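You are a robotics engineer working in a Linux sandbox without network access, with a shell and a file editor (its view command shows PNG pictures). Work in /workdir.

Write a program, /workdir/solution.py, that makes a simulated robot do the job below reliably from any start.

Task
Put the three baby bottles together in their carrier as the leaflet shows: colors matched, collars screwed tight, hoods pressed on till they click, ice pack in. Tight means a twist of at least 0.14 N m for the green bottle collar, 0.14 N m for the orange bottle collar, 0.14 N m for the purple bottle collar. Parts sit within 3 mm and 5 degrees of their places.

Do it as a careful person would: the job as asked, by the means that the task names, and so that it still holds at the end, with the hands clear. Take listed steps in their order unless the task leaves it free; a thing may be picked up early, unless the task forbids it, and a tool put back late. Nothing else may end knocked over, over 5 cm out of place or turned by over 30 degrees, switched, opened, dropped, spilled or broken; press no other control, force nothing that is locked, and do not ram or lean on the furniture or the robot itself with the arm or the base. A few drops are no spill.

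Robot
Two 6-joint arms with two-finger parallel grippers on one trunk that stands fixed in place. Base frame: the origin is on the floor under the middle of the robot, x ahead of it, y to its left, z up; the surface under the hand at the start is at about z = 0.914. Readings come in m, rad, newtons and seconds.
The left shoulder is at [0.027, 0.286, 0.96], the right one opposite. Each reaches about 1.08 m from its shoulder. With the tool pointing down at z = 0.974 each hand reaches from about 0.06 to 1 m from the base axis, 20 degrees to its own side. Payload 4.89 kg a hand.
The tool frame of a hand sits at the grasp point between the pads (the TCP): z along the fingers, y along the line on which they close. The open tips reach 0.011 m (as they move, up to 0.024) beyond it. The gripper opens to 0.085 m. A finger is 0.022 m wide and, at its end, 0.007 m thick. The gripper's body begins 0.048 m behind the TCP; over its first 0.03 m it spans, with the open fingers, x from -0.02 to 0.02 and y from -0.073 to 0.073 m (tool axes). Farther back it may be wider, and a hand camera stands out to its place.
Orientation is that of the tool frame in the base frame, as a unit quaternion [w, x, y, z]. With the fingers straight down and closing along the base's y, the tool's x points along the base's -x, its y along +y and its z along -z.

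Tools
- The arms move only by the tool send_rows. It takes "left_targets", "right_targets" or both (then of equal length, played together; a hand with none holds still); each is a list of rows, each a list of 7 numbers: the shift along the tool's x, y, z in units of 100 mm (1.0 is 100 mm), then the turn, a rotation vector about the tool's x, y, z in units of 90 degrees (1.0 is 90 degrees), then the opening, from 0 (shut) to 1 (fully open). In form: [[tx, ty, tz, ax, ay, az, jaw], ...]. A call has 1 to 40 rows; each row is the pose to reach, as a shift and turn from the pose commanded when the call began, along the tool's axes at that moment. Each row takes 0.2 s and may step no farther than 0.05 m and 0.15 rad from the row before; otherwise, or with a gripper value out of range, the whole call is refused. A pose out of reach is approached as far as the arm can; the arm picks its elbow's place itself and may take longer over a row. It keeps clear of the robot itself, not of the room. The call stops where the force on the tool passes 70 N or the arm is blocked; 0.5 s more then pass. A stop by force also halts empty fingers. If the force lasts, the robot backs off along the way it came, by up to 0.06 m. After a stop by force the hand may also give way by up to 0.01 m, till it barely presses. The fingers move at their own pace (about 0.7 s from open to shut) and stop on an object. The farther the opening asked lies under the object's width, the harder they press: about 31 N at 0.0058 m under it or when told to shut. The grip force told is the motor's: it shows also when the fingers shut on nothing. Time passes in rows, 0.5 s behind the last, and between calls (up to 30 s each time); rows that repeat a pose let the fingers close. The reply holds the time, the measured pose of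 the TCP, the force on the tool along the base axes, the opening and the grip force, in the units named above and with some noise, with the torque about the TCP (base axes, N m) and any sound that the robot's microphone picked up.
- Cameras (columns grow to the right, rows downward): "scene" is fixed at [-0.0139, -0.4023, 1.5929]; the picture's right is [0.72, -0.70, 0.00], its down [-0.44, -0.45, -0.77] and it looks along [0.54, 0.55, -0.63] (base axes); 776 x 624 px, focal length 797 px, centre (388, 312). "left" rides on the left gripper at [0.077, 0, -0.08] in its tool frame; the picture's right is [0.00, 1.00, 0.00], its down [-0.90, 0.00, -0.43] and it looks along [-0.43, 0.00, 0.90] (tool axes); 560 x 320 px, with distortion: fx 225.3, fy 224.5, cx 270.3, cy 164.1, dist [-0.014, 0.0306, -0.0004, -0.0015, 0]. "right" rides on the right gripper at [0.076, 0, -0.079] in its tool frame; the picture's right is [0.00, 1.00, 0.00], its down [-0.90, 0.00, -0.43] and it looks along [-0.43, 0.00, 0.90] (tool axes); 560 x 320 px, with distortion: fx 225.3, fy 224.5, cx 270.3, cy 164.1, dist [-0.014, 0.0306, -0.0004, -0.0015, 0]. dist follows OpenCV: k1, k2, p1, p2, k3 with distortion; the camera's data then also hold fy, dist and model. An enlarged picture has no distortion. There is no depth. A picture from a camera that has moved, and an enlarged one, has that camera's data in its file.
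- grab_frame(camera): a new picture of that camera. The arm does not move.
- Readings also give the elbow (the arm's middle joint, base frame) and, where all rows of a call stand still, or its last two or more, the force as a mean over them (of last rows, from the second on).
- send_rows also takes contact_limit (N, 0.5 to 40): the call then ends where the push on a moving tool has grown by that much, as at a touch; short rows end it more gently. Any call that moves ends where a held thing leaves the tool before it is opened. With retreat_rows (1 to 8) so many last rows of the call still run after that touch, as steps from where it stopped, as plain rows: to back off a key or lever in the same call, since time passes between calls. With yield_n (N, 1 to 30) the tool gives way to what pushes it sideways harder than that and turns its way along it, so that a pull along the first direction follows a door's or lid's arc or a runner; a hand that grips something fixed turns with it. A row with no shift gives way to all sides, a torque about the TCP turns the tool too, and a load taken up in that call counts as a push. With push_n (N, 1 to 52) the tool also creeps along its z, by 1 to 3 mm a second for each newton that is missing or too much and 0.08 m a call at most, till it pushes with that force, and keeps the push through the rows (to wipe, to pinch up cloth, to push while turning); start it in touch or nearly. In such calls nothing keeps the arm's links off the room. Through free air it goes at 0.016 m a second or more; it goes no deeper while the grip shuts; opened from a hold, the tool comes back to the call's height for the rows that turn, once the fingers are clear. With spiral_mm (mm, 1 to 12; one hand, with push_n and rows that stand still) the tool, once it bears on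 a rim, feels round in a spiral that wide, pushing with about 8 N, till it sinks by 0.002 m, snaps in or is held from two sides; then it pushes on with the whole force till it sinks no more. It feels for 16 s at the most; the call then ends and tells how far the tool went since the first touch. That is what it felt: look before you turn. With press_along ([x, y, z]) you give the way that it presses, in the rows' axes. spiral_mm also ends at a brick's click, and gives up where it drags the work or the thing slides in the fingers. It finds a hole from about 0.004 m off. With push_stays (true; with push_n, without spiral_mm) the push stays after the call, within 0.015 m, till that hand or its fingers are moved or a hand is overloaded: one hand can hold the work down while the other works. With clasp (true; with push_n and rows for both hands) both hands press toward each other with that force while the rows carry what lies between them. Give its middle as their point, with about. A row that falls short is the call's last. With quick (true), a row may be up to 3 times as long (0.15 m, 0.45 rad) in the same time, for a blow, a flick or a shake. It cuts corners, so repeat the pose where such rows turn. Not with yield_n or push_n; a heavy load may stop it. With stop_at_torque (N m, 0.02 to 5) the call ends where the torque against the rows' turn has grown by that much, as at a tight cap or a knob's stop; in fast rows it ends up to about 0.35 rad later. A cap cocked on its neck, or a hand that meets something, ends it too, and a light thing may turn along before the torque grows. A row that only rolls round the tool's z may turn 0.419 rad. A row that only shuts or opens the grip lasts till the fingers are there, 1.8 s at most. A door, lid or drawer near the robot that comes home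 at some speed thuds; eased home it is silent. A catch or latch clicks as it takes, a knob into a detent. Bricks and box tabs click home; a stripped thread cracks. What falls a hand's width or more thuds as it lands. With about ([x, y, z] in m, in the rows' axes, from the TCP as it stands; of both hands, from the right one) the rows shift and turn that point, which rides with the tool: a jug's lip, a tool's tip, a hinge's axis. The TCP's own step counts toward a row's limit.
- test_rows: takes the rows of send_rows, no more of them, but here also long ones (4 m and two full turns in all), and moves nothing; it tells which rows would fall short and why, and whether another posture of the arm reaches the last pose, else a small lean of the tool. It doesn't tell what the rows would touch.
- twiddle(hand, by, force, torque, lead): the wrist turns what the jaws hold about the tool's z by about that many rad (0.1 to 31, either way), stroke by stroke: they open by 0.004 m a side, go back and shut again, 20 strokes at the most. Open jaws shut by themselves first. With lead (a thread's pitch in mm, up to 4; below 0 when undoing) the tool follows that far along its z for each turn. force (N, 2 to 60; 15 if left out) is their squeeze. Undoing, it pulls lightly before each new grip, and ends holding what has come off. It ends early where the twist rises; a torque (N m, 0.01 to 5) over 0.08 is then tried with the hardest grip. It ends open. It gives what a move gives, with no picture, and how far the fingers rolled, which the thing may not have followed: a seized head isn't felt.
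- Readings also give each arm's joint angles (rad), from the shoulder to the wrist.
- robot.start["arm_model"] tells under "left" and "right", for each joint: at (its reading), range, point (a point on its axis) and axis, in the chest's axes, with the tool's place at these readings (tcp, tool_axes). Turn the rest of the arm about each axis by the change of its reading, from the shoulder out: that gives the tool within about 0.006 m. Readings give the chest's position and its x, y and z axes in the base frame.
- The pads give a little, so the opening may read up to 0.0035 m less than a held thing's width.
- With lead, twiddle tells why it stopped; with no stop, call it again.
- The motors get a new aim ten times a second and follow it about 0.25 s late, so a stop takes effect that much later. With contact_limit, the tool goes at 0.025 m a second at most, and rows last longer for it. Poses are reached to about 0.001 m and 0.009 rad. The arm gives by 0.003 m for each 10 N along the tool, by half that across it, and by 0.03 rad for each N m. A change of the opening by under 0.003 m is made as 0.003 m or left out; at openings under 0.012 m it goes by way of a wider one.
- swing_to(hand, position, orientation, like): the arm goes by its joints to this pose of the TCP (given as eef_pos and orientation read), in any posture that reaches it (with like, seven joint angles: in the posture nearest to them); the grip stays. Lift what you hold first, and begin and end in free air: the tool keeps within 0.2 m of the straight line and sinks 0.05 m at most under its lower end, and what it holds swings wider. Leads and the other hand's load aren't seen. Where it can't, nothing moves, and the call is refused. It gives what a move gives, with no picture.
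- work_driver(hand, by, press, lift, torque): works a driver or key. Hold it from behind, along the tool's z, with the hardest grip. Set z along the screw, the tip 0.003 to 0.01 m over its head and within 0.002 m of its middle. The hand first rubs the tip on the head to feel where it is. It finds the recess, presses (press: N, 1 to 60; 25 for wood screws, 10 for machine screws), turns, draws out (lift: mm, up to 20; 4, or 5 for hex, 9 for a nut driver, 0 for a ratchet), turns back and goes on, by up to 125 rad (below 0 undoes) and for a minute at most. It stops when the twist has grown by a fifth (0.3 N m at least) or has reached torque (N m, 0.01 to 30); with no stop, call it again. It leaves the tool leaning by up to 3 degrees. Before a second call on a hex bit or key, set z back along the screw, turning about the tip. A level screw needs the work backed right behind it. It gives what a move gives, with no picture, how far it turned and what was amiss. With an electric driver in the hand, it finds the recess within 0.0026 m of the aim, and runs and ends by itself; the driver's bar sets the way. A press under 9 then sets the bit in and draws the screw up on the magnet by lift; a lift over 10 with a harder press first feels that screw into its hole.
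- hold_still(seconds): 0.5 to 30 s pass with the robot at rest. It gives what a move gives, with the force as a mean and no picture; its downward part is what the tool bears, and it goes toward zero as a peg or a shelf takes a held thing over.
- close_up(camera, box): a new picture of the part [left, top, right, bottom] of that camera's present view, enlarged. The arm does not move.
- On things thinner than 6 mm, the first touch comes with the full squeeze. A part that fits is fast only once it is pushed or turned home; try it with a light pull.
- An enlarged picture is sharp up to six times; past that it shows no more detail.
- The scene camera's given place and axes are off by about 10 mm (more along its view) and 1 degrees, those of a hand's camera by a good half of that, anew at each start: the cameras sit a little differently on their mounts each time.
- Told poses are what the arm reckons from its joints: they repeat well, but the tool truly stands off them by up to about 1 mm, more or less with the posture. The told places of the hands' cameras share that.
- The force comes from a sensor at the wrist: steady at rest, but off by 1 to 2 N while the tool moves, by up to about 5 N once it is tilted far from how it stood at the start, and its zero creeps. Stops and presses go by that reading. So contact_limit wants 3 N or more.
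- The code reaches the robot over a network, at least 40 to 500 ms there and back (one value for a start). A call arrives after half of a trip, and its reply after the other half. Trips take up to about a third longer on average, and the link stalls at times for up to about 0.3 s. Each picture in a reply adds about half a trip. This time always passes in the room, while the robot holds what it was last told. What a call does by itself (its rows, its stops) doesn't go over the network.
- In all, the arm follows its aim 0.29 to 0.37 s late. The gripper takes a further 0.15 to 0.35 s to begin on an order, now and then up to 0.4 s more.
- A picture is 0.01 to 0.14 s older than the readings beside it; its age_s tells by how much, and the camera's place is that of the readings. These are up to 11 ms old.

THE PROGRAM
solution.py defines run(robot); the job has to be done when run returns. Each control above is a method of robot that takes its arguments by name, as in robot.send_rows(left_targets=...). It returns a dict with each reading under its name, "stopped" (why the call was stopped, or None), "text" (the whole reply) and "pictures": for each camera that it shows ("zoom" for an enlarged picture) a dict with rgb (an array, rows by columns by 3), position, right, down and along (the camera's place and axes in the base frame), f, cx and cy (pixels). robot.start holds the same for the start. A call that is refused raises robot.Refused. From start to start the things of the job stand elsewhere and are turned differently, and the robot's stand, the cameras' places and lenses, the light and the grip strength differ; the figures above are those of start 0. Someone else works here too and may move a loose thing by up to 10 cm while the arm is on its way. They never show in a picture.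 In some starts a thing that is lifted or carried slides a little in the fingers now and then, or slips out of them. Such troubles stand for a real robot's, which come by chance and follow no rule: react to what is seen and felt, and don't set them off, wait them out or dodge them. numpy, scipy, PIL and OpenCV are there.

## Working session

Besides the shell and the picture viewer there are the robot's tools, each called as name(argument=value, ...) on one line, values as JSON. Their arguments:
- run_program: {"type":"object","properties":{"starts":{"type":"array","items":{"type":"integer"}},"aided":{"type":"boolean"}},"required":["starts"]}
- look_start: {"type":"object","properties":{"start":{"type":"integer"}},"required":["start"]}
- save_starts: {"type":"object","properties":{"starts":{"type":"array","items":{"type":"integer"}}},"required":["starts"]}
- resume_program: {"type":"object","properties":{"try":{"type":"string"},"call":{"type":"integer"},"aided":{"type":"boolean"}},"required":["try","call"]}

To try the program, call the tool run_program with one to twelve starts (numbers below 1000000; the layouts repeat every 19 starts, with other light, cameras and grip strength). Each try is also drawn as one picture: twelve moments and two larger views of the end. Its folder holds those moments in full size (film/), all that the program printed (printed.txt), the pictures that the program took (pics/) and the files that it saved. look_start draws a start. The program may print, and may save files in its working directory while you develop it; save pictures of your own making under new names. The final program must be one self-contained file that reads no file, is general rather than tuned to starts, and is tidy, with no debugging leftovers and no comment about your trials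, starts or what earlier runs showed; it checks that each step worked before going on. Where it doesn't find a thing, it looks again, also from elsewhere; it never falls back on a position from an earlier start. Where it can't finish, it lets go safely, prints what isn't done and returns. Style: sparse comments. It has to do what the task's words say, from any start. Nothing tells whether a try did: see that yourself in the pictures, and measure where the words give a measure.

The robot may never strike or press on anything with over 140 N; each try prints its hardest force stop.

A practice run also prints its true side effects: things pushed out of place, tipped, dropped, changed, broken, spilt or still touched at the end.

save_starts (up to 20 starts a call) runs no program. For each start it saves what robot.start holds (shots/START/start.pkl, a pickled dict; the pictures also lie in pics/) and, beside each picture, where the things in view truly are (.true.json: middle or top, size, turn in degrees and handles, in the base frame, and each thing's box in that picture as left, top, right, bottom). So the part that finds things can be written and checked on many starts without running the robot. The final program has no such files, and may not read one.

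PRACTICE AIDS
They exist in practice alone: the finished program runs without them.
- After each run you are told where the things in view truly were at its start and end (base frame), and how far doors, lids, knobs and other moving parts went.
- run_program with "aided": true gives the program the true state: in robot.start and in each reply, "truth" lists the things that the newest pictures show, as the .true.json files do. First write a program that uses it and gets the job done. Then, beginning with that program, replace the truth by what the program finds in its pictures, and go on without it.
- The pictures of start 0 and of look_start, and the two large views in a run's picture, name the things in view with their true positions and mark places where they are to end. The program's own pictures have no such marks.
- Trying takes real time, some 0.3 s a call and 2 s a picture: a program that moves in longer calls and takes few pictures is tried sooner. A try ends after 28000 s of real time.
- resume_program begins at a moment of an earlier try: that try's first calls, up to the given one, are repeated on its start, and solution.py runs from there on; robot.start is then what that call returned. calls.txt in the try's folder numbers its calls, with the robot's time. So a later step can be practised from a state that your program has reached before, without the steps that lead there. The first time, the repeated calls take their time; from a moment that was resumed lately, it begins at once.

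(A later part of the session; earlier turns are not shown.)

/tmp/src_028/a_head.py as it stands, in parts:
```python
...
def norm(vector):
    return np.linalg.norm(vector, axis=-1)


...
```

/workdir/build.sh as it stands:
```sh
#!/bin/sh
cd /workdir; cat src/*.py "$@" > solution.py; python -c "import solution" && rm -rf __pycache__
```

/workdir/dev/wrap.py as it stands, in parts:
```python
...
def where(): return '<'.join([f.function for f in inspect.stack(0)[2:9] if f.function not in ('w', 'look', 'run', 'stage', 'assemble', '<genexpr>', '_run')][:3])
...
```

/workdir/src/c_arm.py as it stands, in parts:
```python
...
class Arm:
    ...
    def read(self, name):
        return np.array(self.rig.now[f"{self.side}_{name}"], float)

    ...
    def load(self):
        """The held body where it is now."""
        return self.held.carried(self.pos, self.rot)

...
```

View /tmp/check0.png

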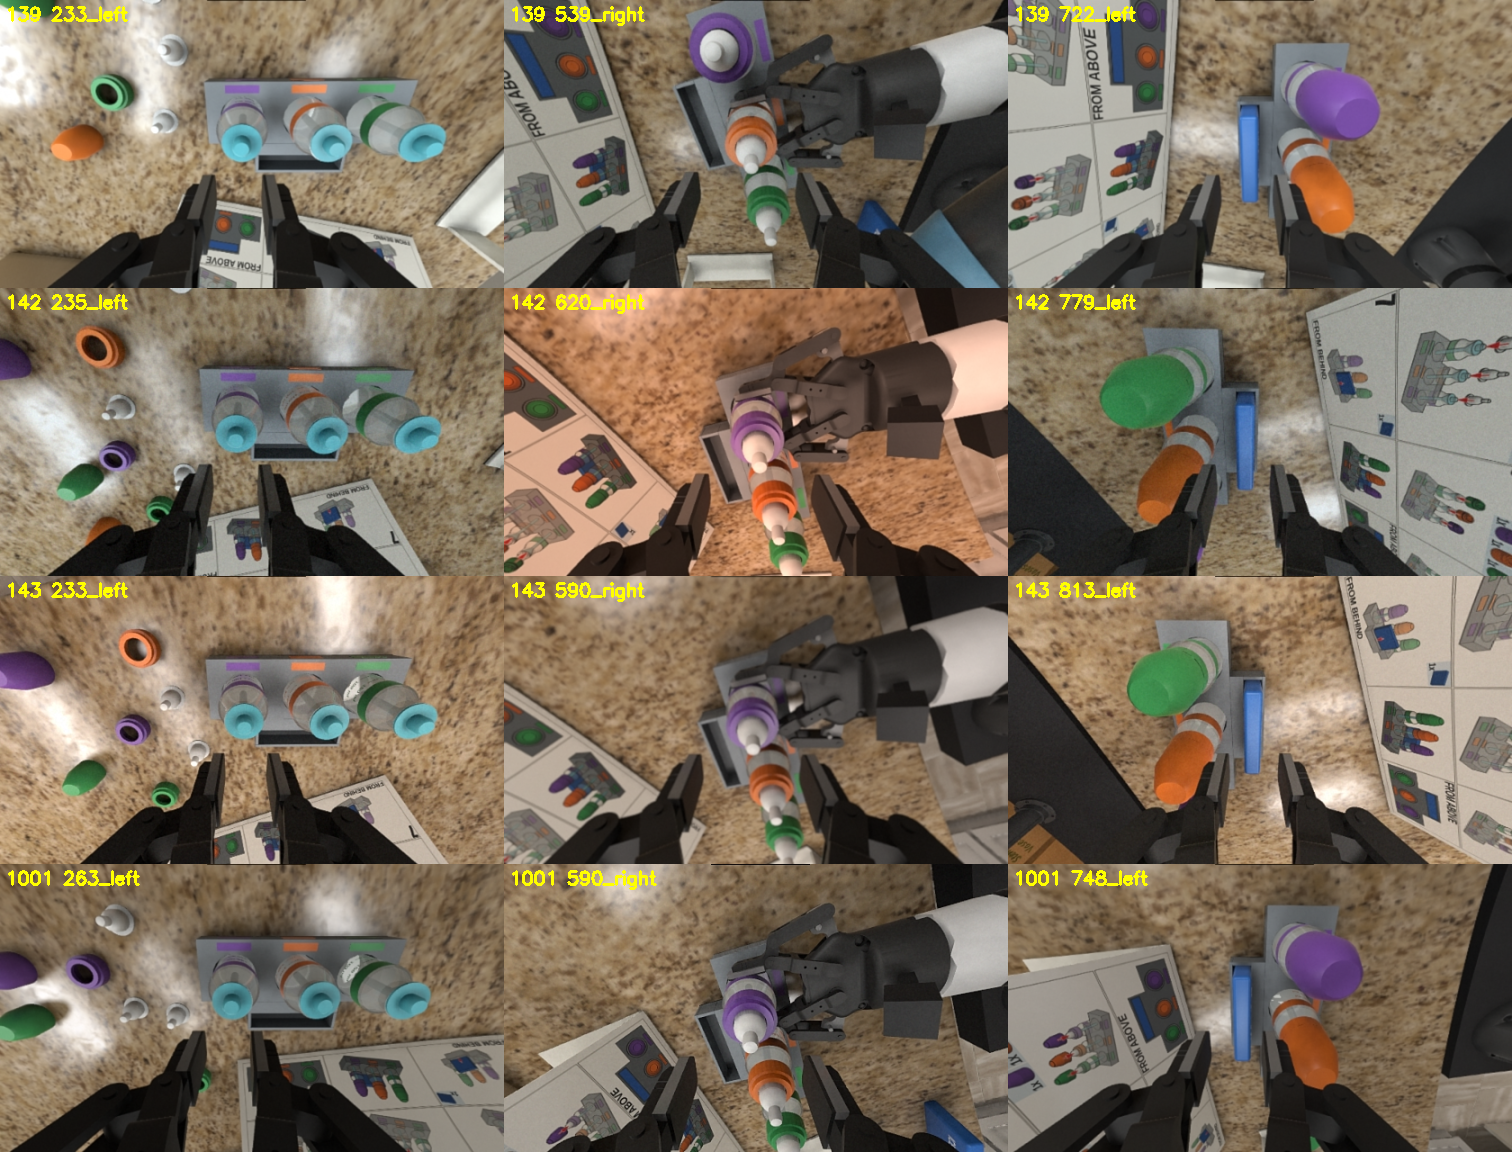

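View /tmp/check1.png

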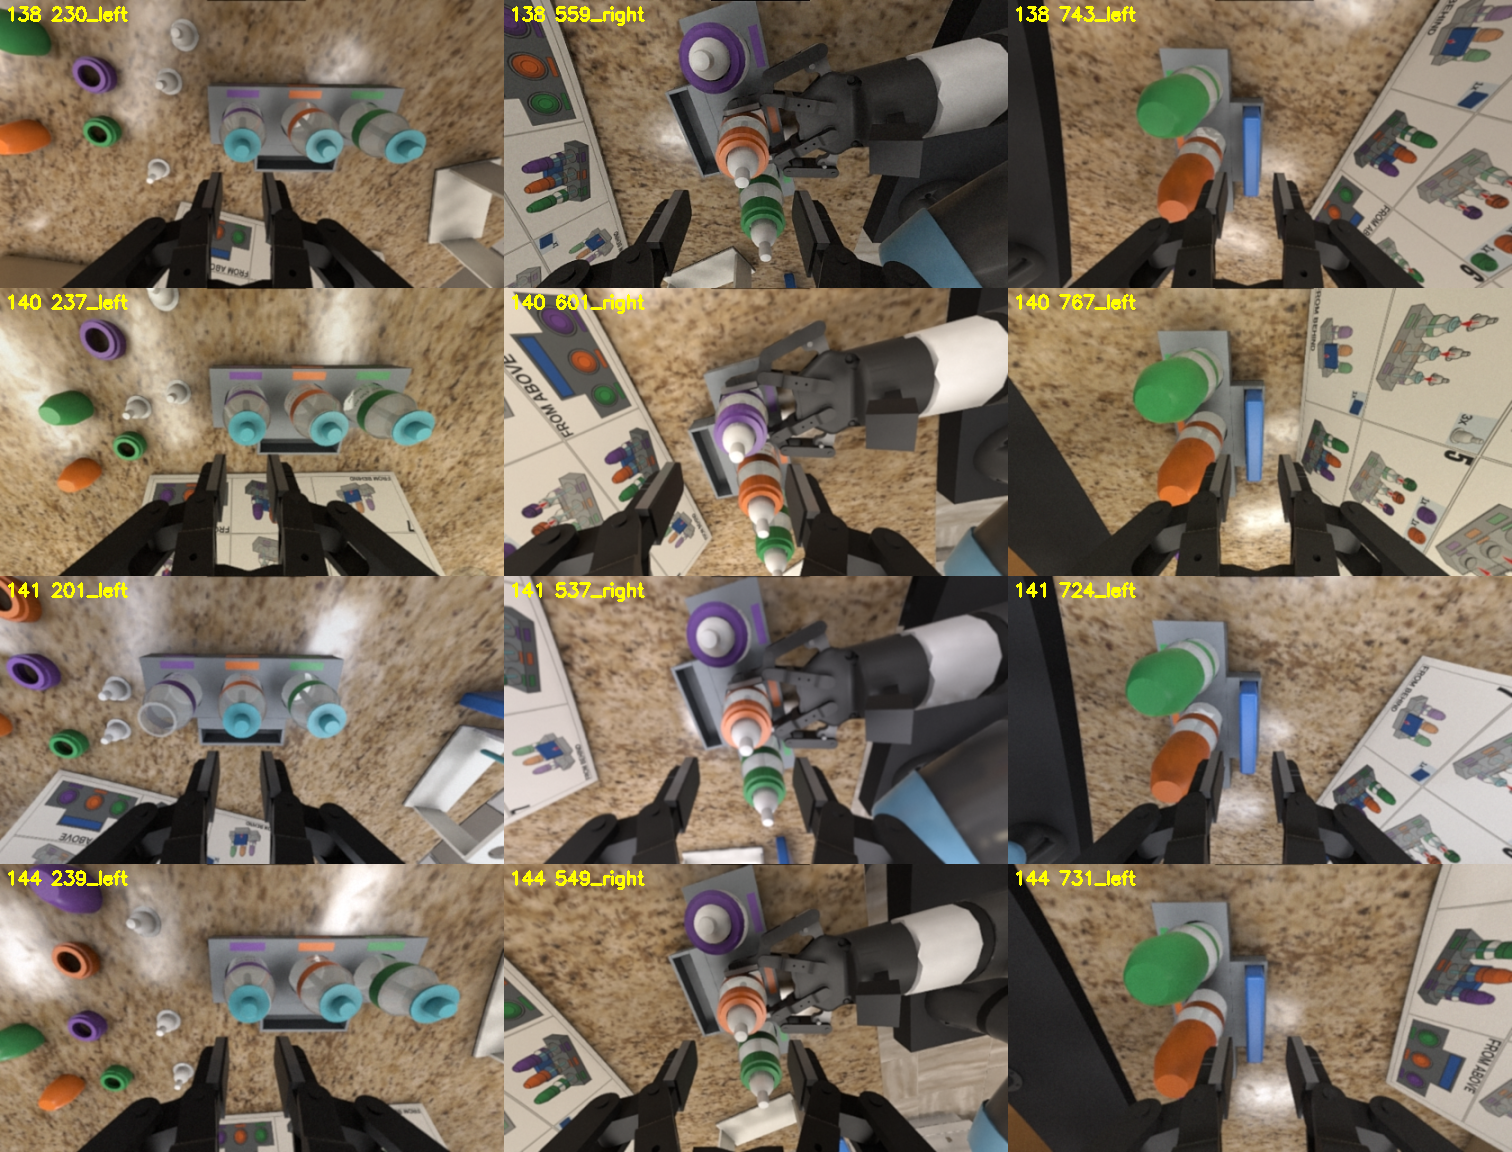

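View /tmp/check2.png

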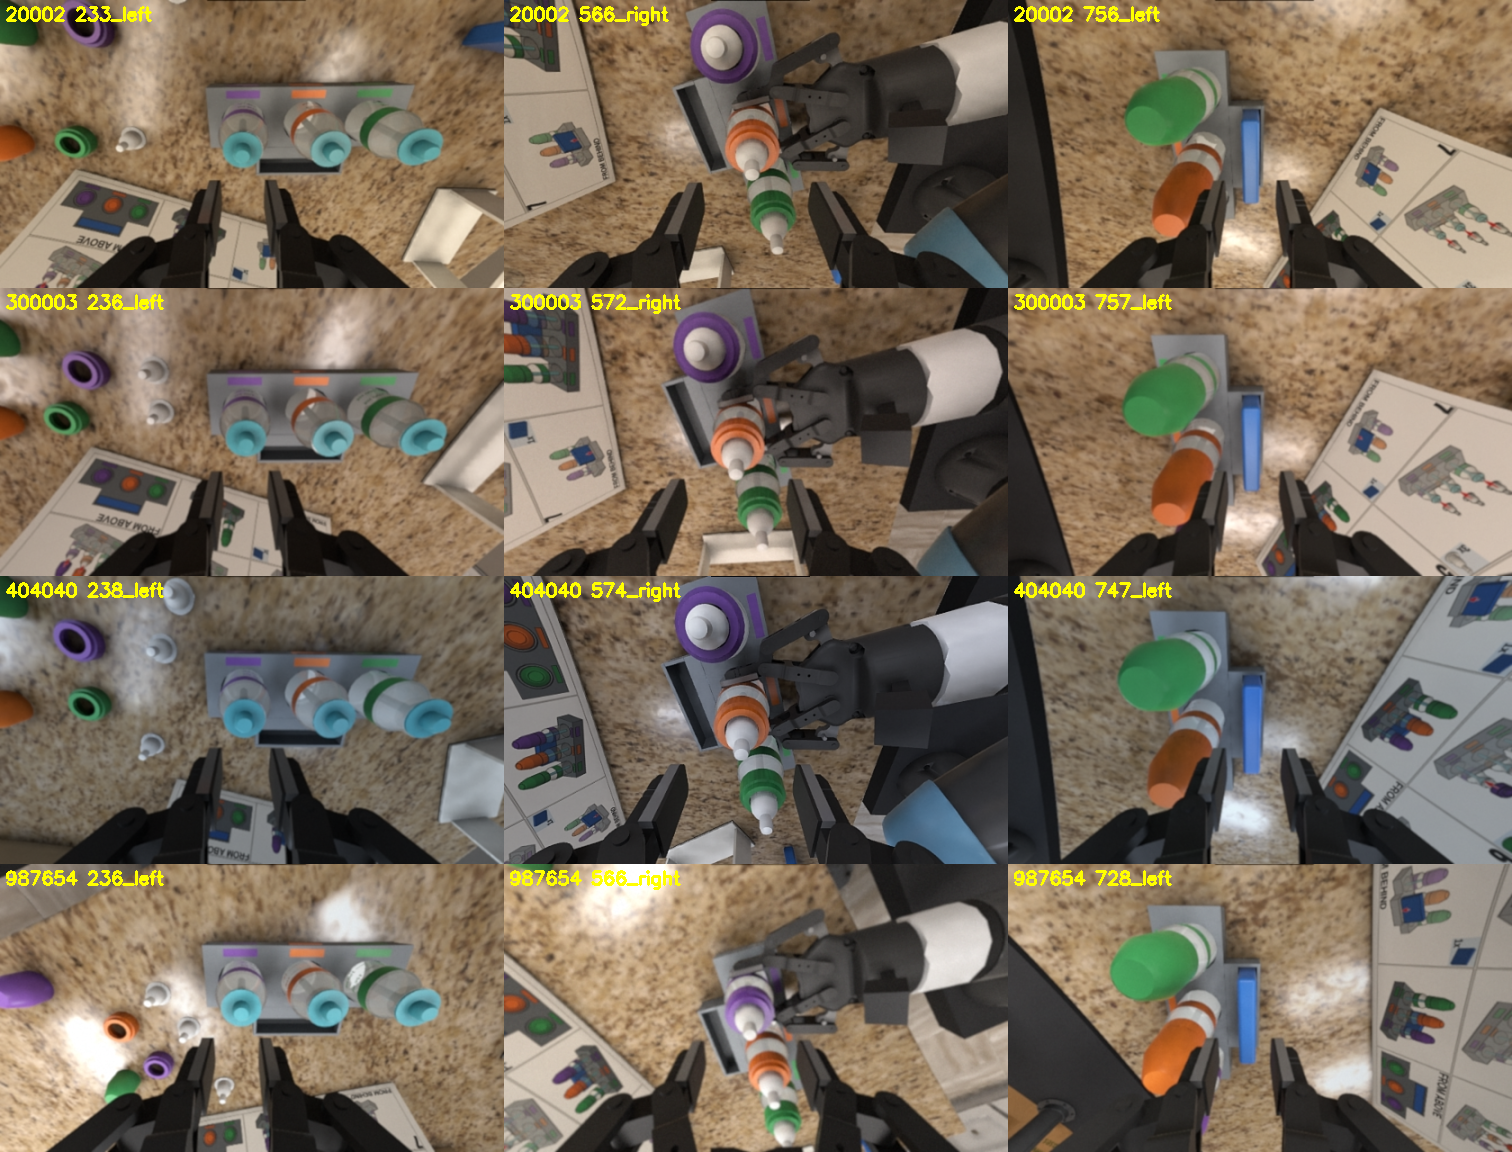

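```bash
cd /workdir; python - <<'EOF'
import pickle,glob,collections,cv2,numpy as np
un=collections.Counter(); cl=collections.Counter()
for d in sorted(glob.glob('runs/02[78]_*')):
    L=pickle.load(open(d+'/log.pkl','rb')); T=open(d+'/trace.txt').read().split('\n')
    for c in ('green','orange','purple'):
        n=[int(l.split('#')[1].split()[0]) for l in T if f'press {c} hood' in l]
        if not n: continue
        z=lambda e:[t['centre'][2] for t in e['truth'] if t['name']==c+' bottle hood']
        b=[e for e in L if e['n']<n[-1] and e['tag'].startswith('confirm') and z(e)]
        a=[e for e in L if e['n']>n[-1] and z(e)]
        if b: un[round(z(b[-1])[0],4)]+=1
        if a: cl[round(z(a[-1])[0],4)]+=1
print('before press',sorted(un.items())); print('after click',sorted(cl.items()))
rows=[]
for s in (139,143):
    P=sorted(glob.glob(f'runs/031_start{s}/pics/*.png'))
    I=[P[i] for i in (-16,-15,-9,-8,-4,-3)]
    ims=[cv2.resize(cv2.imread(p),None,fx=.85,fy=.85,interpolation=cv2.INTER_AREA) for p in I]
    for x,p in zip(ims,I): cv2.putText(x,f'{s} {p.split("/")[-1]}',(5,20),0,.6,(0,255,255),2)
    rows+=[np.hstack(ims[:3]),np.hstack(ims[3:])]
cv2.imwrite('/tmp/hoods.png',np.vstack(rows))
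EOF
```

```text
before press [(0.937, 1), (1.058, 1), (1.059, 46)]
after click [(1.058, 47)]
```

View /tmp/hoods.png

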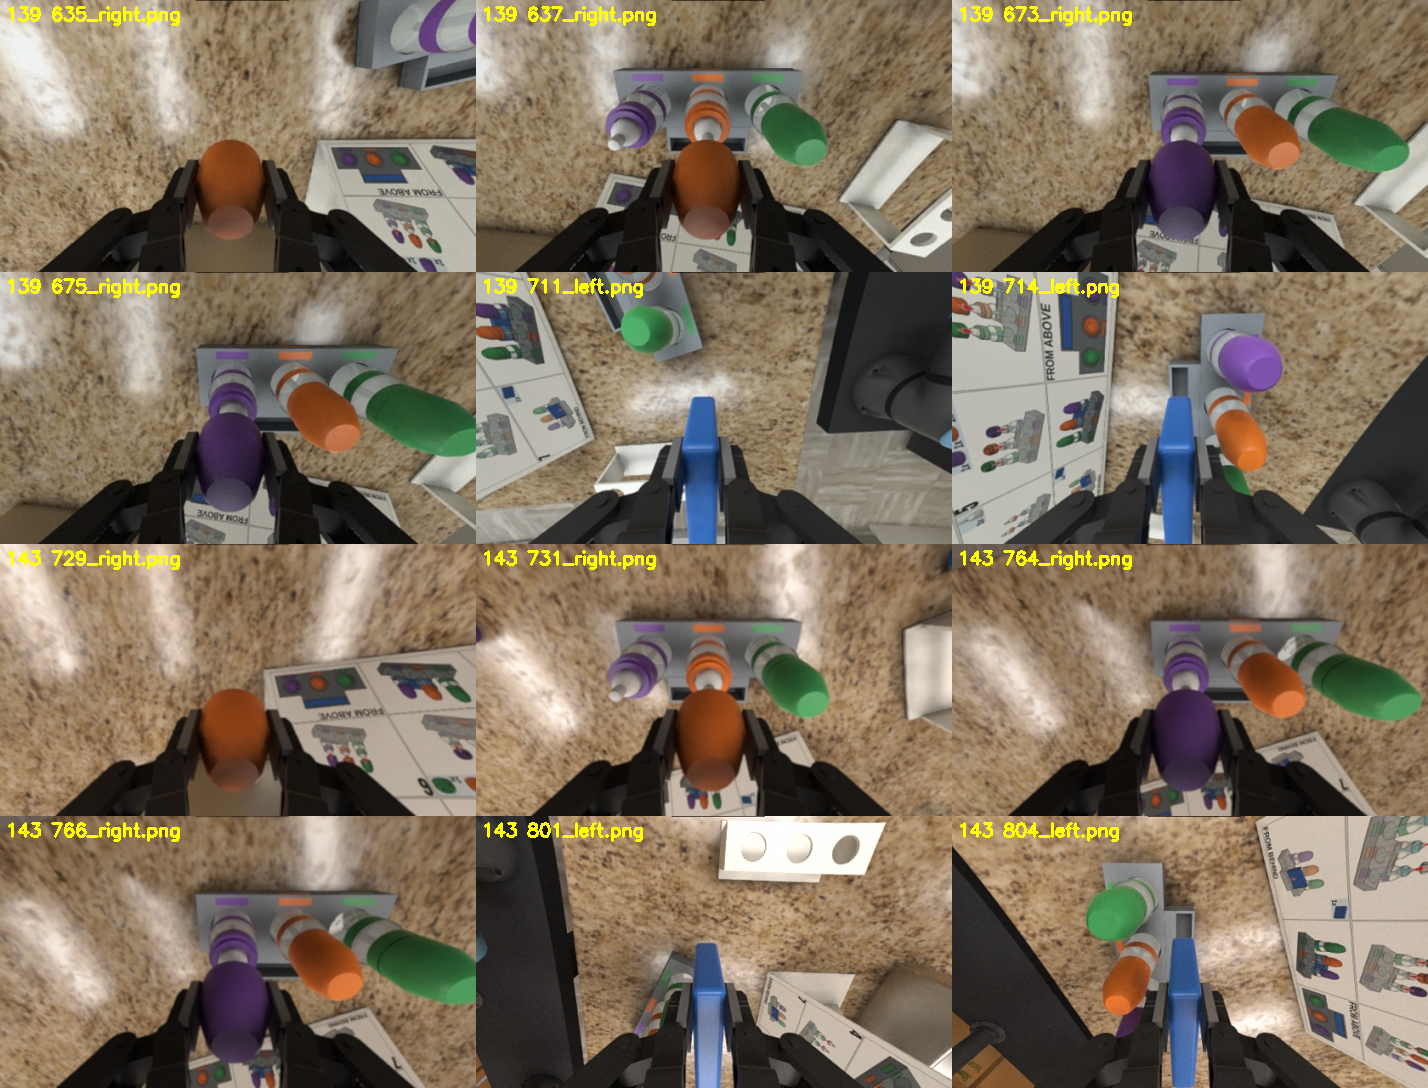

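```bash
cd /workdir; cp solution.py /tmp/solution_031.py; cp -r src /tmp/src_031; ls runs/031_start143/pics | grep png | tail -34 | tr '\n' ' '; echo; awk '$1>=585 && $1<=668' runs/031_start143/calls.txt | awk '{printf "%s:%s:%s ", $1,$2,substr($4,1,4)}'; echo; grep -h "heard" runs/02[5678]_*/trace.txt | grep -E "snap|click" | sed -E 's/^ *[0-9.]+ #[0-9]+ *//' | cut -c1-150 | sed -E 's/[-0-9.]+//g' | sort | uniq -c; ./build.sh dev/wrap.py
```

```text
475_right.png 481_right.png 486_right.png 488_right.png 490_right.png 498_right.png 500_right.png 538_right.png 561_right.png 590_right.png 685_right.png 690_right.png 695_right.png 697_right.png 699_right.png 707_right.png 721_right.png 724_right.png 729_right.png 731_right.png 733_right.png 741_right.png 752_right.png 755_right.png 762_right.png 764_right.png 766_right.png 774_right.png 786_left.png 791_left.png 801_left.png 804_left.png 806_left.png 813_left.png 
585:957.4:send 586:958.4:send 587:959.4:send 588:960.3:send 589:961.3:send 590:962.2:send 591:963.2:send 592:964.1:send 593:965.1:send 594:966.1:send 595:967.6:send 596:969.8:send 597:971.0:send 598:972.2:send 599:973.4:send 600:975.6:send 601:976.6:send 602:977.5:send 603:978.5:send 604:979.5:send 605:980.4:send 606:981.4:send 607:982.4:send 608:983.3:send 609:984.3:send 610:985.3:send 611:986.2:send 612:987.2:send 613:988.1:send 614:989.1:send 615:990.1:send 616:991.1:send 617:992.1:send 618:993.0:send 619:995.0:send 620:996.8:send 621:999.2:send 622:1000.8:send 623:1003.1:send 624:1004.3:send 625:1009.0:swin 626:1009.1:test 627:1011.5:send 628:1013.4:send 629:1020.0:send 630:1020.1:grab 631:1021.3:send 632:1022.5:send 633:1023.6:send 634:1028.0:send 635:1028.1:grab 636:1030.6:send 637:1030.9:test 638:1033.4:send 639:1034.3:send 640:1034.4:grab 641:1037.9:send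 642:1038.0:grab 643:1039.4:send 644:1039.5:grab 645:1040.8:send 646:1042.0:send 647:1043.2:send 648:1046.4:send 649:1048.0:send 650:1049.4:send 651:1050.5:send 652:1050.6:grab 653:1052.7:send 654:1057.1:send 655:1060.1:send 656:1062.2:send 657:1064.0:send 658:1066.3:send 659:1067.3:send 660:1067.4:test 661:1069.4:send 662:1072.4:send 663:1075.7:send 664:1082.3:send 665:1082.4:grab 666:1083.6:send 667:1088.0:send 668:1088.0:grab 
      1 ! send_rows rows<go<feel stopped in row  (left hand): the force on the tool changed by as much as was asked; the commanded pose now lies on the row'
      1 ! send_rows rows<go<feel stopped in row  (right hand): the force on the tool changed by as much as was asked; the commanded pose now lies on the row'
    139 ! send_rows rows<press None ['heard: snap']
```

run_program(starts=[143], aided=true)

```text
start 143: the program ran to its end; ended at 1147 s after 678 calls; force stops 0; side effects: none; picture: runs/032_start143/film.png
truly, at the start (base frame, m): bottle carrier middle [0.509, 0.168, 0.932], turned -107.0 degrees; green travel bottle middle [0.526, 0.378, 0.969], turned -86.0 degrees; vent tube middle [0.575, 0.499, 0.977], turned -81.0 degrees; bottle nipple middle [0.455, -0.004, 0.934], turned -98.0 degrees; orange travel bottle middle [0.647, 0.396, 0.969], turned -55.0 degrees; vent tube middle [0.63, 0.507, 0.977], turned -81.0 degrees; bottle nipple middle [0.549, -0.002, 0.934], turned -97.0 degrees; purple travel bottle middle [0.375, 0.387, 0.969], turned -81.0 degrees; vent tube middle [0.684, 0.515, 0.977], turned -81.0 degrees; bottle nipple middle [0.637, -0.019, 0.934], turned -80.0 degrees; ice pack middle [0.465, 0.537, 0.951], turned -79.0 degrees; green bottle collar middle [0.617,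 -0.092, 0.924], turned -69.0 degrees; green bottle hood middle [0.535, -0.193, 0.937], turned -104.0 degrees; orange bottle collar middle [0.382, -0.011, 0.924], turned -93.0 degrees; orange bottle hood middle [0.714, -0.177, 0.937], turned -96.0 degrees; purple bottle collar middle [0.483, -0.08, 0.924], turned -62.0 degrees
truly, at the end (base frame, m): bottle carrier middle [0.509, 0.168, 0.932], turned -107.0 degrees; green travel bottle middle [0.516, 0.248, 0.975], turned -80.0 degrees; vent tube middle [0.471, 0.099, 0.994], turned -115.0 degrees; orange travel bottle middle [0.492, 0.173, 0.975], turned -35.0 degrees; vent tube middle [0.492, 0.172, 0.994], turned -102.0 degrees; purple travel bottle middle [0.471, 0.098, 0.975], turned -109.0 degrees; ice pack middle [0.552, 0.154, 0.957], turned -107.0 degrees; green bottle collar middle [0.516, 0.248, 1.03], turned -99.0 degrees; green bottle hood middle [0.516, 0.248, 1.058], turned -120.0 degrees; orange bottle collar middle [0.492, 0.173, 1.03], turned -108.0 degrees; orange bottle hood middle [0.492, 0.173, 1.058], turned -113.0 degrees; purple bottle collar middle [0.471, 0.098, 1.03], turned -82.0 degrees; purple bottle hood middle [0.471, 0.098, 1.058], turned -78.0 degrees
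real 1447 cpu 28 sim 1147.0 calls 678
```

```bash
cd /workdir; grep -h "heard" runs/02[5678]_*/trace.txt | grep -E "snap|click" | grep -v press | cut -c1-330; grep -l "feel.*snap" runs/02*/trace.txt; grep -E "hood|snap|lower" runs/032_start143/trace.txt | grep -v follow | cut -c1-120; for r in 031 032; do awk -v r=$r '(r=="031" && $1>=644 && $1<=730)' runs/${r}_start143/calls.txt | awk '{printf "%s:%.1f%s ", $1,$2-p,($4=="send_rows"?"":substr($4,1,1)); p=$2}'; done; echo; python - <<'EOF'
import cv2,numpy as np
ims=[]
for n in (699,707,731,733,741,764,766,774):
    im=cv2.imread(f'runs/031_start143/pics/{n}_right.png'); h=cv2.cvtColor(im,cv2.COLOR_BGR2HSV)
    m=((abs(h[...,0].astype(int)-62)<15)&(h[...,1]>90)).astype(np.uint8)
    c,l,s,cen=cv2.connectedComponentsWithStats(m); k=1+np.argmax(s[1:,4]); x,y=cen[k].astype(int)
    x=np.clip(x,70,490); y=np.clip(y-10,70,250)
    p=cv2.resize(im[y-70:y+70,x-70:x+70],None,fx=2.6,fy=2.6,interpolation=cv2.INTER_CUBIC); cv2.putText(p,str(n),(5,20),0,.7,(0,255,255),2); ims.append(p)
cv2.imwrite('/tmp/seam.png',np.vstack([np.hstack(ims[:4]),np.hstack(ims[4:])]))
EOF
```

```text
1199.5 #707    ! send_rows rows<go<feel stopped in row 3 (right hand): the force on the tool changed by as much as was asked; the commanded pose now lies on the row's line, as far along as the tool got ['heard: snap']
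 978.2 #585    ! send_rows rows<go<feel stopped in row 13 (left hand): the force on the tool changed by as much as was asked; the commanded pose now lies on the row's line, as far along as the tool got ['heard: snap']
runs/020_start62/trace.txt
runs/021_start79/trace.txt
runs/023_start89/trace.txt
runs/027_start116/trace.txt
runs/028_start121/trace.txt
  92.8 #57 lower short -0.2 yaw -0.00 F [0.5 0.3 1.4]
 131.7 #86 lower short -1.3 yaw 0.78 F [ 0.  -0.1  0.7]
 168.1 #113 lower short -0.1 yaw 0.79 F [ 0.7 -0.1  1.4]
 207.8 #141 lower short -0.1 yaw -0.00 F [0.1 0.2 1.2]
 246.2 #169 lower short 0.0 yaw 0.00 F [0.5 0.4 2.1]
 285.4 #197 lower short 0.0 yaw 0.00 F [-0.2  0.2  1.5]
 330.4 #228 lower short 0.0 yaw 0.00 F [ 0.9 -0.2  0.5]
 371.3 #257 lower short -0.4 yaw -0.00 F [ 0.9 -0.1  0.9]
 410.6 #285 lower short -0.1 yaw -0.00 F [0.6 0.1 0.7]
 451.9 #312 lower short 0.4 yaw 0.00 F [0.4 0.2 0.4]
 576.1 #371 lower short 0.2 yaw -0.00 F [0.  0.  0.9]
 689.5 #432 lower short 0.4 yaw 0.00 F [0.6 0.2 0.9]
 929.4 #550 take green hood right gap 0.0413 16.3 yaw -0.01 lean 0
 945.2 #562 lower short -0.6 yaw 0.01 F [1.2 0.5 1.1]
 949.3 #566 confirm green hood err [-0.5 -1.3  0.6] true tilt 0
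 965.1 #572    ! send_rows rows<press None ['heard: snap']
 966.1 #573 press green hood
 990.3 #583 take orange hood right gap 0.0425 15.9 yaw -0.01 lean 0
1006.0 #595 lower short -0.1 yaw -0.00 F [0.9 0.4 0.7]
1010.1 #599 confirm orange hood err [ 2.1 -0.7  0.6] true tilt 0
1019.8 #604    ! send_rows rows<press None ['heard: snap']
1020.8 #605 press orange hood
1042.0 #616 take purple hood right gap 0.0413 16.3 yaw -0.00 lean 0
1063.8 #632 lower short 0.1 yaw 0.78 F [0.9 0.1 1.3]
1069.0 #636 confirm purple hood 
1076.1 #640    ! send_rows rows<press None ['heard: snap']
1077.1 #641 press purple hood
1135.5 #671 lower short 0.2 yaw -1.58 F [-0.4 -0.8  1.5]
644:1039.5g 645:1.3 646:1.2 647:1.2 648:3.2 649:1.6 650:1.4 651:1.1 652:0.1g 653:2.1 654:4.4 655:3.0 656:2.1 657:1.8 658:2.3 659:1.0 660:0.1t 661:2.0 662:3.0 663:3.3 664:6.6 665:0.1g 666:1.2 667:4.4 668:0.0g 669:2.8 670:0.4t 671:2.4 672:0.9 673:0.1g 674:3.3 675:0.1g 676:1.4 677:0.1g 678:1.3 679:1.2 680:1.2 681:3.1 682:1.8 683:1.4 684:1.2 685:0.1g 686:1.2 687:2.0 688:1.7 689:2.4 690:1.0 691:0.1t 692:1.6 693:2.8 694:6.5 695:0.1g 696:1.2 697:4.4 698:0.1g 699:2.3 700:1.9 701:4.7 702:0.4t 703:2.2 704:1.0 705:0.1g 706:2.5 707:0.1g 708:1.3 709:0.2g 710:1.3 711:1.2 712:1.2 713:3.2 714:1.5 715:1.4 716:1.1 717:0.1g 718:1.3 719:1.9 720:1.9 721:2.4 722:1.0 723:0.1t 724:2.0 725:3.5 726:3.0 727:4.0 728:0.1g 729:1.2 730:1.2 
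```

View /tmp/seam.png

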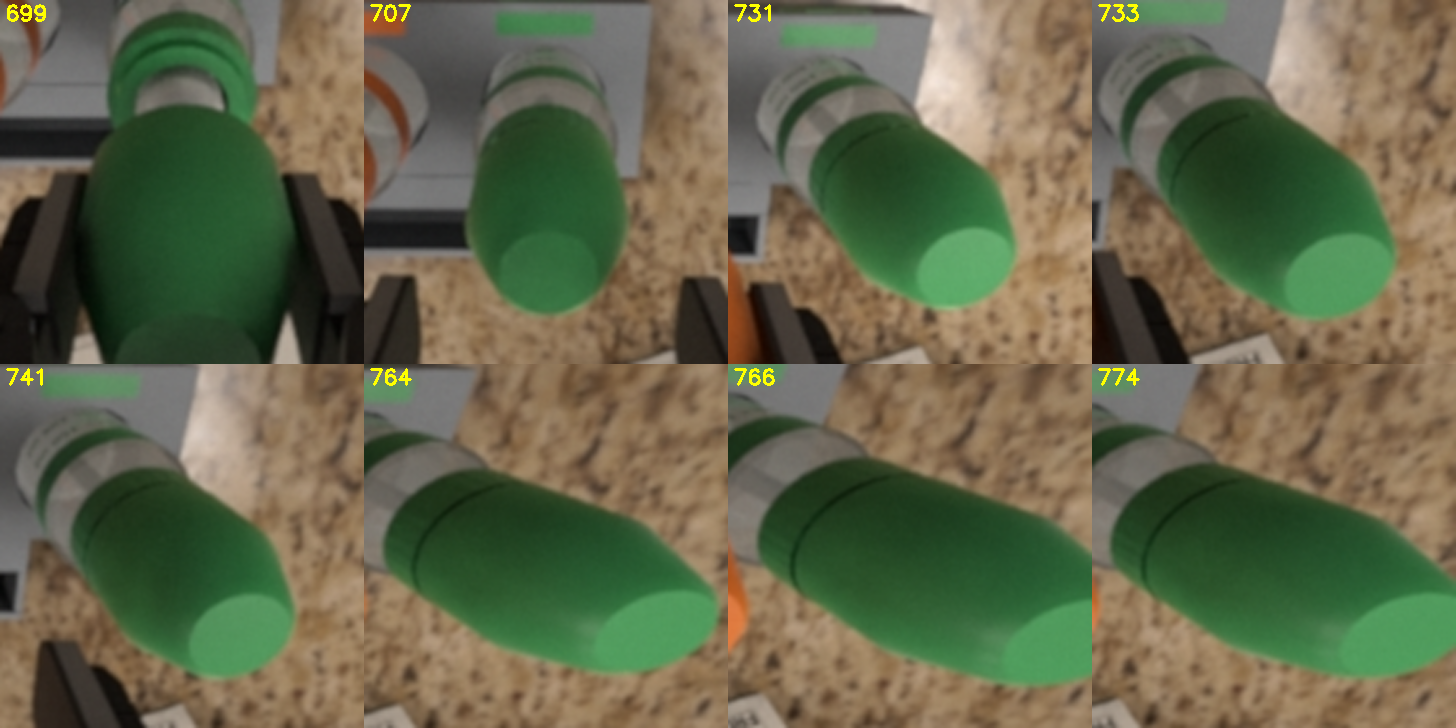

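```bash
cd /workdir; cat > solution.py <<'EOF'
import numpy as np
def show(tag, r):
    print(tag, [l for l in r['text'].split('\n') if not l.startswith(('right_', 'chest', 'left_j', 'right j', 'left_e', 'left_o', 'truth')) or 'eef' in l][:9])
def tr(robot):
    r = robot.grab_frame(camera='scene')
    print([(t['name'], t['centre'], t['tilt']) for t in r['truth'] if 'green' in t['name']])
def run(robot):
    print(list(robot.start)[-6:]); show('start', robot.start)
    go = lambda dz, jaw, n=4, **k: robot.send_rows(left_targets=[[0, 0, dz * 10 * min(1, (i + 1) / n), 0, 0, 0, jaw] for i in range(n + 1)], **k)
    z = robot.start['left_eef_pos'][2]
    go(-0.02, 0); r = go(0, 0.75); tr(robot)
    r = go(r['left_eef_pos'][2] - 1.058, 0.75, 8); r = go(0, 0.037 / 0.085); show('grip', r)
    r = go(-0.012, 0.037 / 0.085, 8); show('lift', r); tr(robot)
EOF
```

```text
(no output)
```

resume_program(try="031_start143", call=658, aided=true)

```text
start 143: the program ran to its end; ended at 1078 s after 7 calls; force stops 0; side effects: tb hood green is still touched; picture: runs/033_start143/film.png
truly, at the start (base frame, m): bottle carrier middle [0.509, 0.168, 0.932], turned -107.0 degrees; green travel bottle middle [0.526, 0.378, 0.969], turned -86.0 degrees; vent tube middle [0.575, 0.499, 0.977], turned -81.0 degrees; bottle nipple middle [0.455, -0.004, 0.934], turned -98.0 degrees; orange travel bottle middle [0.647, 0.396, 0.969], turned -55.0 degrees; vent tube middle [0.63, 0.507, 0.977], turned -81.0 degrees; bottle nipple middle [0.549, -0.002, 0.934], turned -97.0 degrees; purple travel bottle middle [0.375, 0.387, 0.969], turned -81.0 degrees; vent tube middle [0.684, 0.515, 0.977], turned -81.0 degrees; bottle nipple middle [0.637, -0.019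, 0.934], turned -80.0 degrees; ice pack middle [0.465, 0.537, 0.951], turned -79.0 degrees; green bottle collar middle [0.617, -0.092, 0.924], turned -69.0 degrees; green bottle hood middle [0.535, -0.193, 0.937], turned -104.0 degrees; orange bottle collar middle [0.382, -0.011, 0.924], turned -93.0 degrees; orange bottle hood middle [0.714, -0.177, 0.937], turned -96.0 degrees; purple bottle collar middle [0.483, -0.08, 0.924], turned -62.0 degrees
truly, at the end (base frame, m): bottle carrier middle [0.51, 0.168, 0.932], turned -107.0 degrees; green travel bottle middle [0.516, 0.247, 0.987], turned -76.0 degrees; vent tube middle [0.492, 0.172, 0.994], turned -109.0 degrees; bottle nipple middle [0.516, 0.247, 1.065], turned -164.0 degrees; orange travel bottle middle [0.492, 0.173, 0.975], turned -42.0 degrees; vent tube middle [0.47, 0.099, 0.994], turned -113.0 degrees; bottle nipple middle [0.492, 0.173, 1.052], turned -127.0 degrees; purple travel bottle middle [0.471, 0.099, 0.975], turned -109.0 degrees; vent tube middle [0.516, 0.248, 1.007], turned -118.0 degrees; bottle nipple middle [0.47, 0.099, 1.052], turned -110.0 degrees; ice pack middle [0.465, 0.537, 0.951], turned -79.0 degrees; green bottle collar middle [0.516, 0.247, 1.042], turned -93.0 degrees; green bottle hood middle [0.516, 0.248, 1.072], turned -122.0 degrees; orange bottle collar middle [0.492, 0.173, 1.03], turned -119.0 degrees; orange bottle hood middle [0.714, -0.177, 0.937], turned -96.0 degrees; purple bottle collar middle [0.471, 0.099, 1.03], turned -81.0 degrees
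["left joints allow a turn about the tool's z of", 'chest position', 'chest axes', 'truth', 'pictures', 'arm_model']
start ['t: 1066.3', 'left_eef_pos: [0.5162, 0.2467, 1.1051]', 'left_ft_force: [0.2, -0.2, 19.8]', 'left_mean force: [-0.3, -0.65, 17.24]', 'left_wrist_torque: [0.07, 0.11, 0.02]', 'left_finger_gap: 0.0', 'left_grasp_force: 15.9', 'right_eef_pos: [0.2979, -0.3789, 1.2492]', "left joints allow a turn about the tool's z of: [2.793, -3.142]"]
[('green travel bottle', [0.516, 0.247, 0.975], 0), ('green bottle collar', [0.516, 0.247, 1.03], 0), ('green bottle hood', [0.516, 0.248, 1.059], 0)]
grip ['t: 1075.6', 'left_eef_pos: [0.5161, 0.2471, 1.0579]', 'left_ft_force: [0.2, -0.8, 0.7]', 'left_mean force: [0.17, -0.65, 0.84]', 'left_wrist_torque: [0.1, 0.04, 0.01]', 'left_finger_gap: 0.0432', 'left_grasp_force: 25.8', 'right_eef_pos: [0.2983, -0.3787, 1.2492]', "left joints allow a turn about the tool's z of: [2.793, -3.142]"]
lift ['t: 1078.1', 'left_eef_pos: [0.5163, 0.2473, 1.0704]', 'left_ft_force: [-0.4, -0.3, -0.4]', 'left_wrist_torque: [0.03, -0.05, -0.01]', 'left_finger_gap: 0.0432', 'left_grasp_force: 24.8', 'right_eef_pos: [0.2983, -0.3787, 1.2491]', "left joints allow a turn about the tool's z of: [2.793, -3.142]"]
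[('green travel bottle', [0.516, 0.247, 0.987], 0), ('green bottle collar', [0.516, 0.247, 1.042], 0), ('green bottle hood', [0.516, 0.248, 1.072], 0)]
```

```bash
cd /workdir; cat > solution.py <<'EOF'
import numpy as np
def tr(robot, c):
    r = robot.grab_frame(camera='scene')
    print([(t['name'], t['centre']) for t in r['truth'] if c in t['name']])
def run(robot):
    s = robot.start
    print([l for l in s['text'].split('\n') if l.startswith(('heard', 'stopped', 'right_eef', 'right_finger'))])
    if s['right_grasp_force'] > 3:
        return tr(robot, 'green')
    go = lambda dz, jaw, n=4: robot.send_rows(right_targets=[[0, 0, dz * 10 * min(1, (i + 1) / n), 0, 0, 0, jaw] for i in range(n + 1)])
    r = go(0, 0.75); tr(robot, 'orange')
    go(r['right_eef_pos'][2] - 1.058, 0.75, 8); go(0, 0.037 / 0.085)
    go(-0.012, 0.037 / 0.085, 8); tr(robot, 'orange')
EOF
```

```text
(no output)
```

resume_program(try="031_start143", call=648, aided=true)

```text
start 143: the program ran to its end; ended at 1047 s after 1 calls; force stops 0; side effects: tb hood green is still touched; picture: runs/034_start143/film.png
truly, at the start (base frame, m): bottle carrier middle [0.509, 0.168, 0.932], turned -107.0 degrees; green travel bottle middle [0.526, 0.378, 0.969], turned -86.0 degrees; vent tube middle [0.575, 0.499, 0.977], turned -81.0 degrees; bottle nipple middle [0.455, -0.004, 0.934], turned -98.0 degrees; orange travel bottle middle [0.647, 0.396, 0.969], turned -55.0 degrees; vent tube middle [0.63, 0.507, 0.977], turned -81.0 degrees; bottle nipple middle [0.549, -0.002, 0.934], turned -97.0 degrees; purple travel bottle middle [0.375, 0.387, 0.969], turned -81.0 degrees; vent tube middle [0.684, 0.515, 0.977], turned -81.0 degrees; bottle nipple middle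 [0.637, -0.019, 0.934], turned -80.0 degrees; ice pack middle [0.465, 0.537, 0.951], turned -79.0 degrees; green bottle collar middle [0.617, -0.092, 0.924], turned -69.0 degrees; green bottle hood middle [0.535, -0.193, 0.937], turned -104.0 degrees; orange bottle collar middle [0.382, -0.011, 0.924], turned -93.0 degrees; orange bottle hood middle [0.714, -0.177, 0.937], turned -96.0 degrees; purple bottle collar middle [0.483, -0.08, 0.924], turned -62.0 degrees
truly, at the end (base frame, m): bottle carrier middle [0.51, 0.168, 0.932], turned -107.0 degrees; green travel bottle middle [0.516, 0.247, 0.975], turned -76.0 degrees; vent tube middle [0.492, 0.172, 0.994], turned -109.0 degrees; bottle nipple middle [0.516, 0.247, 1.052], turned -164.0 degrees; orange travel bottle middle [0.492, 0.173, 0.975], turned -42.0 degrees; vent tube middle [0.47, 0.099, 0.994], turned -113.0 degrees; bottle nipple middle [0.492, 0.173, 1.052], turned -127.0 degrees; purple travel bottle middle [0.471, 0.099, 0.975], turned -109.0 degrees; vent tube middle [0.516, 0.247, 0.994], turned -118.0 degrees; bottle nipple middle [0.47, 0.099, 1.052], turned -110.0 degrees; ice pack middle [0.465, 0.537, 0.951], turned -79.0 degrees; green bottle collar middle [0.516, 0.247, 1.03], turned -93.0 degrees; green bottle hood middle [0.516, 0.248, 1.059], turned -122.0 degrees; orange bottle collar middle [0.492, 0.173, 1.03], turned -119.0 degrees; orange bottle hood middle [0.714, -0.177, 0.937], turned -96.0 degrees; purple bottle collar middle [0.471, 0.099, 1.03], turned -81.0 degrees
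['right_eef_pos: [0.5169, 0.2475, 1.0597]', 'right_finger_gap: 0.0432', "stopped in row 13 (right hand): the force on the tool changed by as much as was asked; the commanded pose now lies on the row's line, as far along as the tool got"]
[('green travel bottle', [0.516, 0.247, 0.975]), ('green bottle collar', [0.516, 0.247, 1.03]), ('green bottle hood', [0.516, 0.248, 1.059])]
```

resume_program(try="031_start143", call=684, aided=true)

```text
start 143: the program ran to its end; ended at 1120 s after 6 calls; force stops 0; side effects: tb hood orange is still touched; picture: runs/035_start143/film.png
truly, at the start (base frame, m): bottle carrier middle [0.509, 0.168, 0.932], turned -107.0 degrees; green travel bottle middle [0.526, 0.378, 0.969], turned -86.0 degrees; vent tube middle [0.575, 0.499, 0.977], turned -81.0 degrees; bottle nipple middle [0.455, -0.004, 0.934], turned -98.0 degrees; orange travel bottle middle [0.647, 0.396, 0.969], turned -55.0 degrees; vent tube middle [0.63, 0.507, 0.977], turned -81.0 degrees; bottle nipple middle [0.549, -0.002, 0.934], turned -97.0 degrees; purple travel bottle middle [0.375, 0.387, 0.969], turned -81.0 degrees; vent tube middle [0.684, 0.515, 0.977], turned -81.0 degrees; bottle nipple middle [0.637, -0.019, 0.934], turned -80.0 degrees; ice pack middle [0.465, 0.537, 0.951], turned -79.0 degrees; green bottle collar middle [0.617, -0.092, 0.924], turned -69.0 degrees; green bottle hood middle [0.535, -0.193, 0.937], turned -104.0 degrees; orange bottle collar middle [0.382, -0.011, 0.924], turned -93.0 degrees; orange bottle hood middle [0.714, -0.177, 0.937], turned -96.0 degrees; purple bottle collar middle [0.483, -0.08, 0.924], turned -62.0 degrees
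truly, at the end (base frame, m): bottle carrier middle [0.51, 0.168, 0.932], turned -107.0 degrees; green travel bottle middle [0.516, 0.247, 0.975], turned -76.0 degrees; vent tube middle [0.492, 0.173, 0.994], turned -109.0 degrees; orange travel bottle middle [0.492, 0.173, 0.975], turned -42.0 degrees; vent tube middle [0.47, 0.099, 0.994], turned -113.0 degrees; bottle nipple middle [0.492, 0.173, 1.052], turned -126.0 degrees; purple travel bottle middle [0.471, 0.099, 0.975], turned -109.0 degrees; vent tube middle [0.516, 0.247, 0.994], turned -118.0 degrees; bottle nipple middle [0.47, 0.099, 1.052], turned -110.0 degrees; ice pack middle [0.465, 0.537, 0.951], turned -79.0 degrees; green bottle collar middle [0.516, 0.247, 1.03], turned -93.0 degrees; green bottle hood middle [0.516, 0.248, 1.059], turned -122.0 degrees; orange bottle collar middle [0.492, 0.173, 1.03], turned -119.0 degrees; orange bottle hood middle [0.492, 0.173, 1.071], turned -113.0 degrees; purple bottle collar middle [0.471, 0.099, 1.03], turned -81.0 degrees; purple bottle hood middle [0.367, -0.16, 0.937], turned -106.0 degrees
truly, parts that move: serving drawer slides from 0 (shut) to 430 (open) mm: 0 at the start, 0 to 0 on the way, 0 at the end
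['right_eef_pos: [0.4933, 0.1727, 1.1151]', 'right_finger_gap: 0.0555']
[('orange travel bottle', [0.492, 0.173, 0.975]), ('orange bottle collar', [0.492, 0.173, 1.03]), ('orange bottle hood', [0.492, 0.173, 1.059])]
[('orange travel bottle', [0.492, 0.173, 0.975]), ('orange bottle collar', [0.492, 0.173, 1.03]), ('orange bottle hood', [0.492, 0.173, 1.071])]
```

```bash
cd /workdir; ./build.sh; cmp solution.py runs/031_start143/solution.py && echo "final program restored, identical to the tried one"
```

```text
final program restored, identical to the tried one
```

```bash
cd /workdir; python - <<'EOF'
import numpy as np
D='''126 568 202 -80 539 276 552 199 564 122 612 209
127 560 172 -105 563 252 544 177 523 101 603 162
128 537 200 -74 499 271 520 195 542 120 581 213
129 493 161 -113 509 239 478 168 447 96 534 142
130 558 189 -91 542 266 540 188 538 110 603 188
131 473 175 -78 441 249 457 172 471 95 517 184
132 488 193 -80 458 265 471 190 485 112 532 201
133 524 189 -65 474 253 509 182 542 112 566 209
134 512 196 -84 488 271 496 194 503 115 556 202
135 500 170 -81 471 243 482 168 495 89 545 179
136 506 194 -112 520 274 490 202 460 130 548 177
137 523 181 -83 497 255 506 179 516 102 569 185
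138 529 182 -73 491 254 513 179 536 104 573 196
139 584 177 -76 549 249 566 172 586 98 628 188
140 570 163 -96 560 243 552 166 544 89 616 159
141 501 156 -77 468 229 485 152 502 75 545 166
142 536 180 -111 547 261 521 187 492 115 579 164
143 510 168 -107 516 247 492 173 470 99 553 155
144 488 202 -94 479 279 472 202 465 124 533 199
1001 560 172 -105 562 253 543 176 524 101 603 161
20002 536 200 -74 499 272 521 195 541 121 578 213
300003 568 201 -80 539 276 552 199 564 122 612 209
404040 529 183 -73 492 251 514 177 536 103 572 197
987654 493 161 -113 508 241 477 168 449 96 535 143'''
A=np.array([l.split() for l in D.split('\n')],float); L=[]
for r in A:
    a=np.radians(r[3]); R=np.array([[np.cos(a),-np.sin(a)],[np.sin(a),np.cos(a)]])
    L.append((r[4:].reshape(4,2)-r[1:3])@R)
L=np.array(L); print('mean in carrier frame',L.mean(0).round(1).tolist())
E=np.linalg.norm(L-[[-78,-16],[0,-16],[78,-16],[0,46.5]],axis=2)
print('max',E.max(0).round(1),'mean',E.mean(0).round(1)); print([(int(A[i,0]),j,round(E[i,j],1)) for i,j in zip(*np.where(E>2.4))])
EOF
```

```text
mean in carrier frame [[-78.1, -16.7], [-0.1, -17.0], [77.9, -17.3], [-0.2, 45.2]]
max [3.2 2.7 3.  2.8] mean [1.7 1.4 1.7 1.5]
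[(127, np.int64(3), np.float64(2.8)), (130, np.int64(2), np.float64(2.9)), (131, np.int64(2), np.float64(2.6)), (133, np.int64(0), np.float64(2.5)), (134, np.int64(3), np.float64(2.5)), (136, np.int64(2), np.float64(3.0)), (139, np.int64(1), np.float64(2.7)), (140, np.int64(1), np.float64(2.5)), (140, np.int64(2), np.float64(2.7)), (142, np.int64(0), np.float64(3.2)), (143, np.int64(1), np.float64(2.7)), (144, np.int64(0), np.float64(2.5)), (1001, np.int64(0), np.float64(3.1)), (20002, np.int64(3), np.float64(2.7))]
```

```bash
cd /workdir; ls shots | head -30 | tr '\n' ' '; ls shots/0 shots/0/pics start0/pics; python - <<'EOF'
import json,glob
j=json.load(open(glob.glob('shots/0/pics/*scene.true.json')[0]))
j=j if isinstance(j,list) else j.get('things',j)
for t in j:
    if any(k in t['name'] for k in ('carrier','green travel','ice')): print(t)
EOF
```

```text
0 1 10 11 12 13 14 15 16 17 18 2 3 4 5 6 7 8 9 shots/0:
pics
start.pkl

shots/0/pics:
000_left.json
000_left.png
000_left.true.json
000_right.json
000_right.png
000_right.true.json
000_scene.json
000_scene.png
000_scene.true.json

start0/pics:
000_left.json
000_left.png
000_right.json
000_right.png
000_scene.json
000_scene.png
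{'name': 'bottle carrier', 'centre': [0.525, 0.189, 0.932], 'size': [0.244, 0.122, 0.036], 'yaw': -64.0, 'tilt': 0, 'foot_top_z': [0.914, 0.95], 'box': [263, 269, 462, 378]}
{'name': 'green travel bottle', 'centre': [0.539, 0.429, 0.969], 'size': [0.052, 0.052, 0.11], 'yaw': -109.0, 'tilt': 0, 'foot_top_z': [0.914, 1.024], 'box': [244, 177, 285, 255]}
{'name': 'ice pack', 'centre': [0.398, 0.537, 0.951], 'size': [0.11, 0.02, 0.075], 'yaw': -93.0, 'tilt': 0, 'foot_top_z': [0.914, 0.989], 'box': [115, 196, 170, 271]}
```

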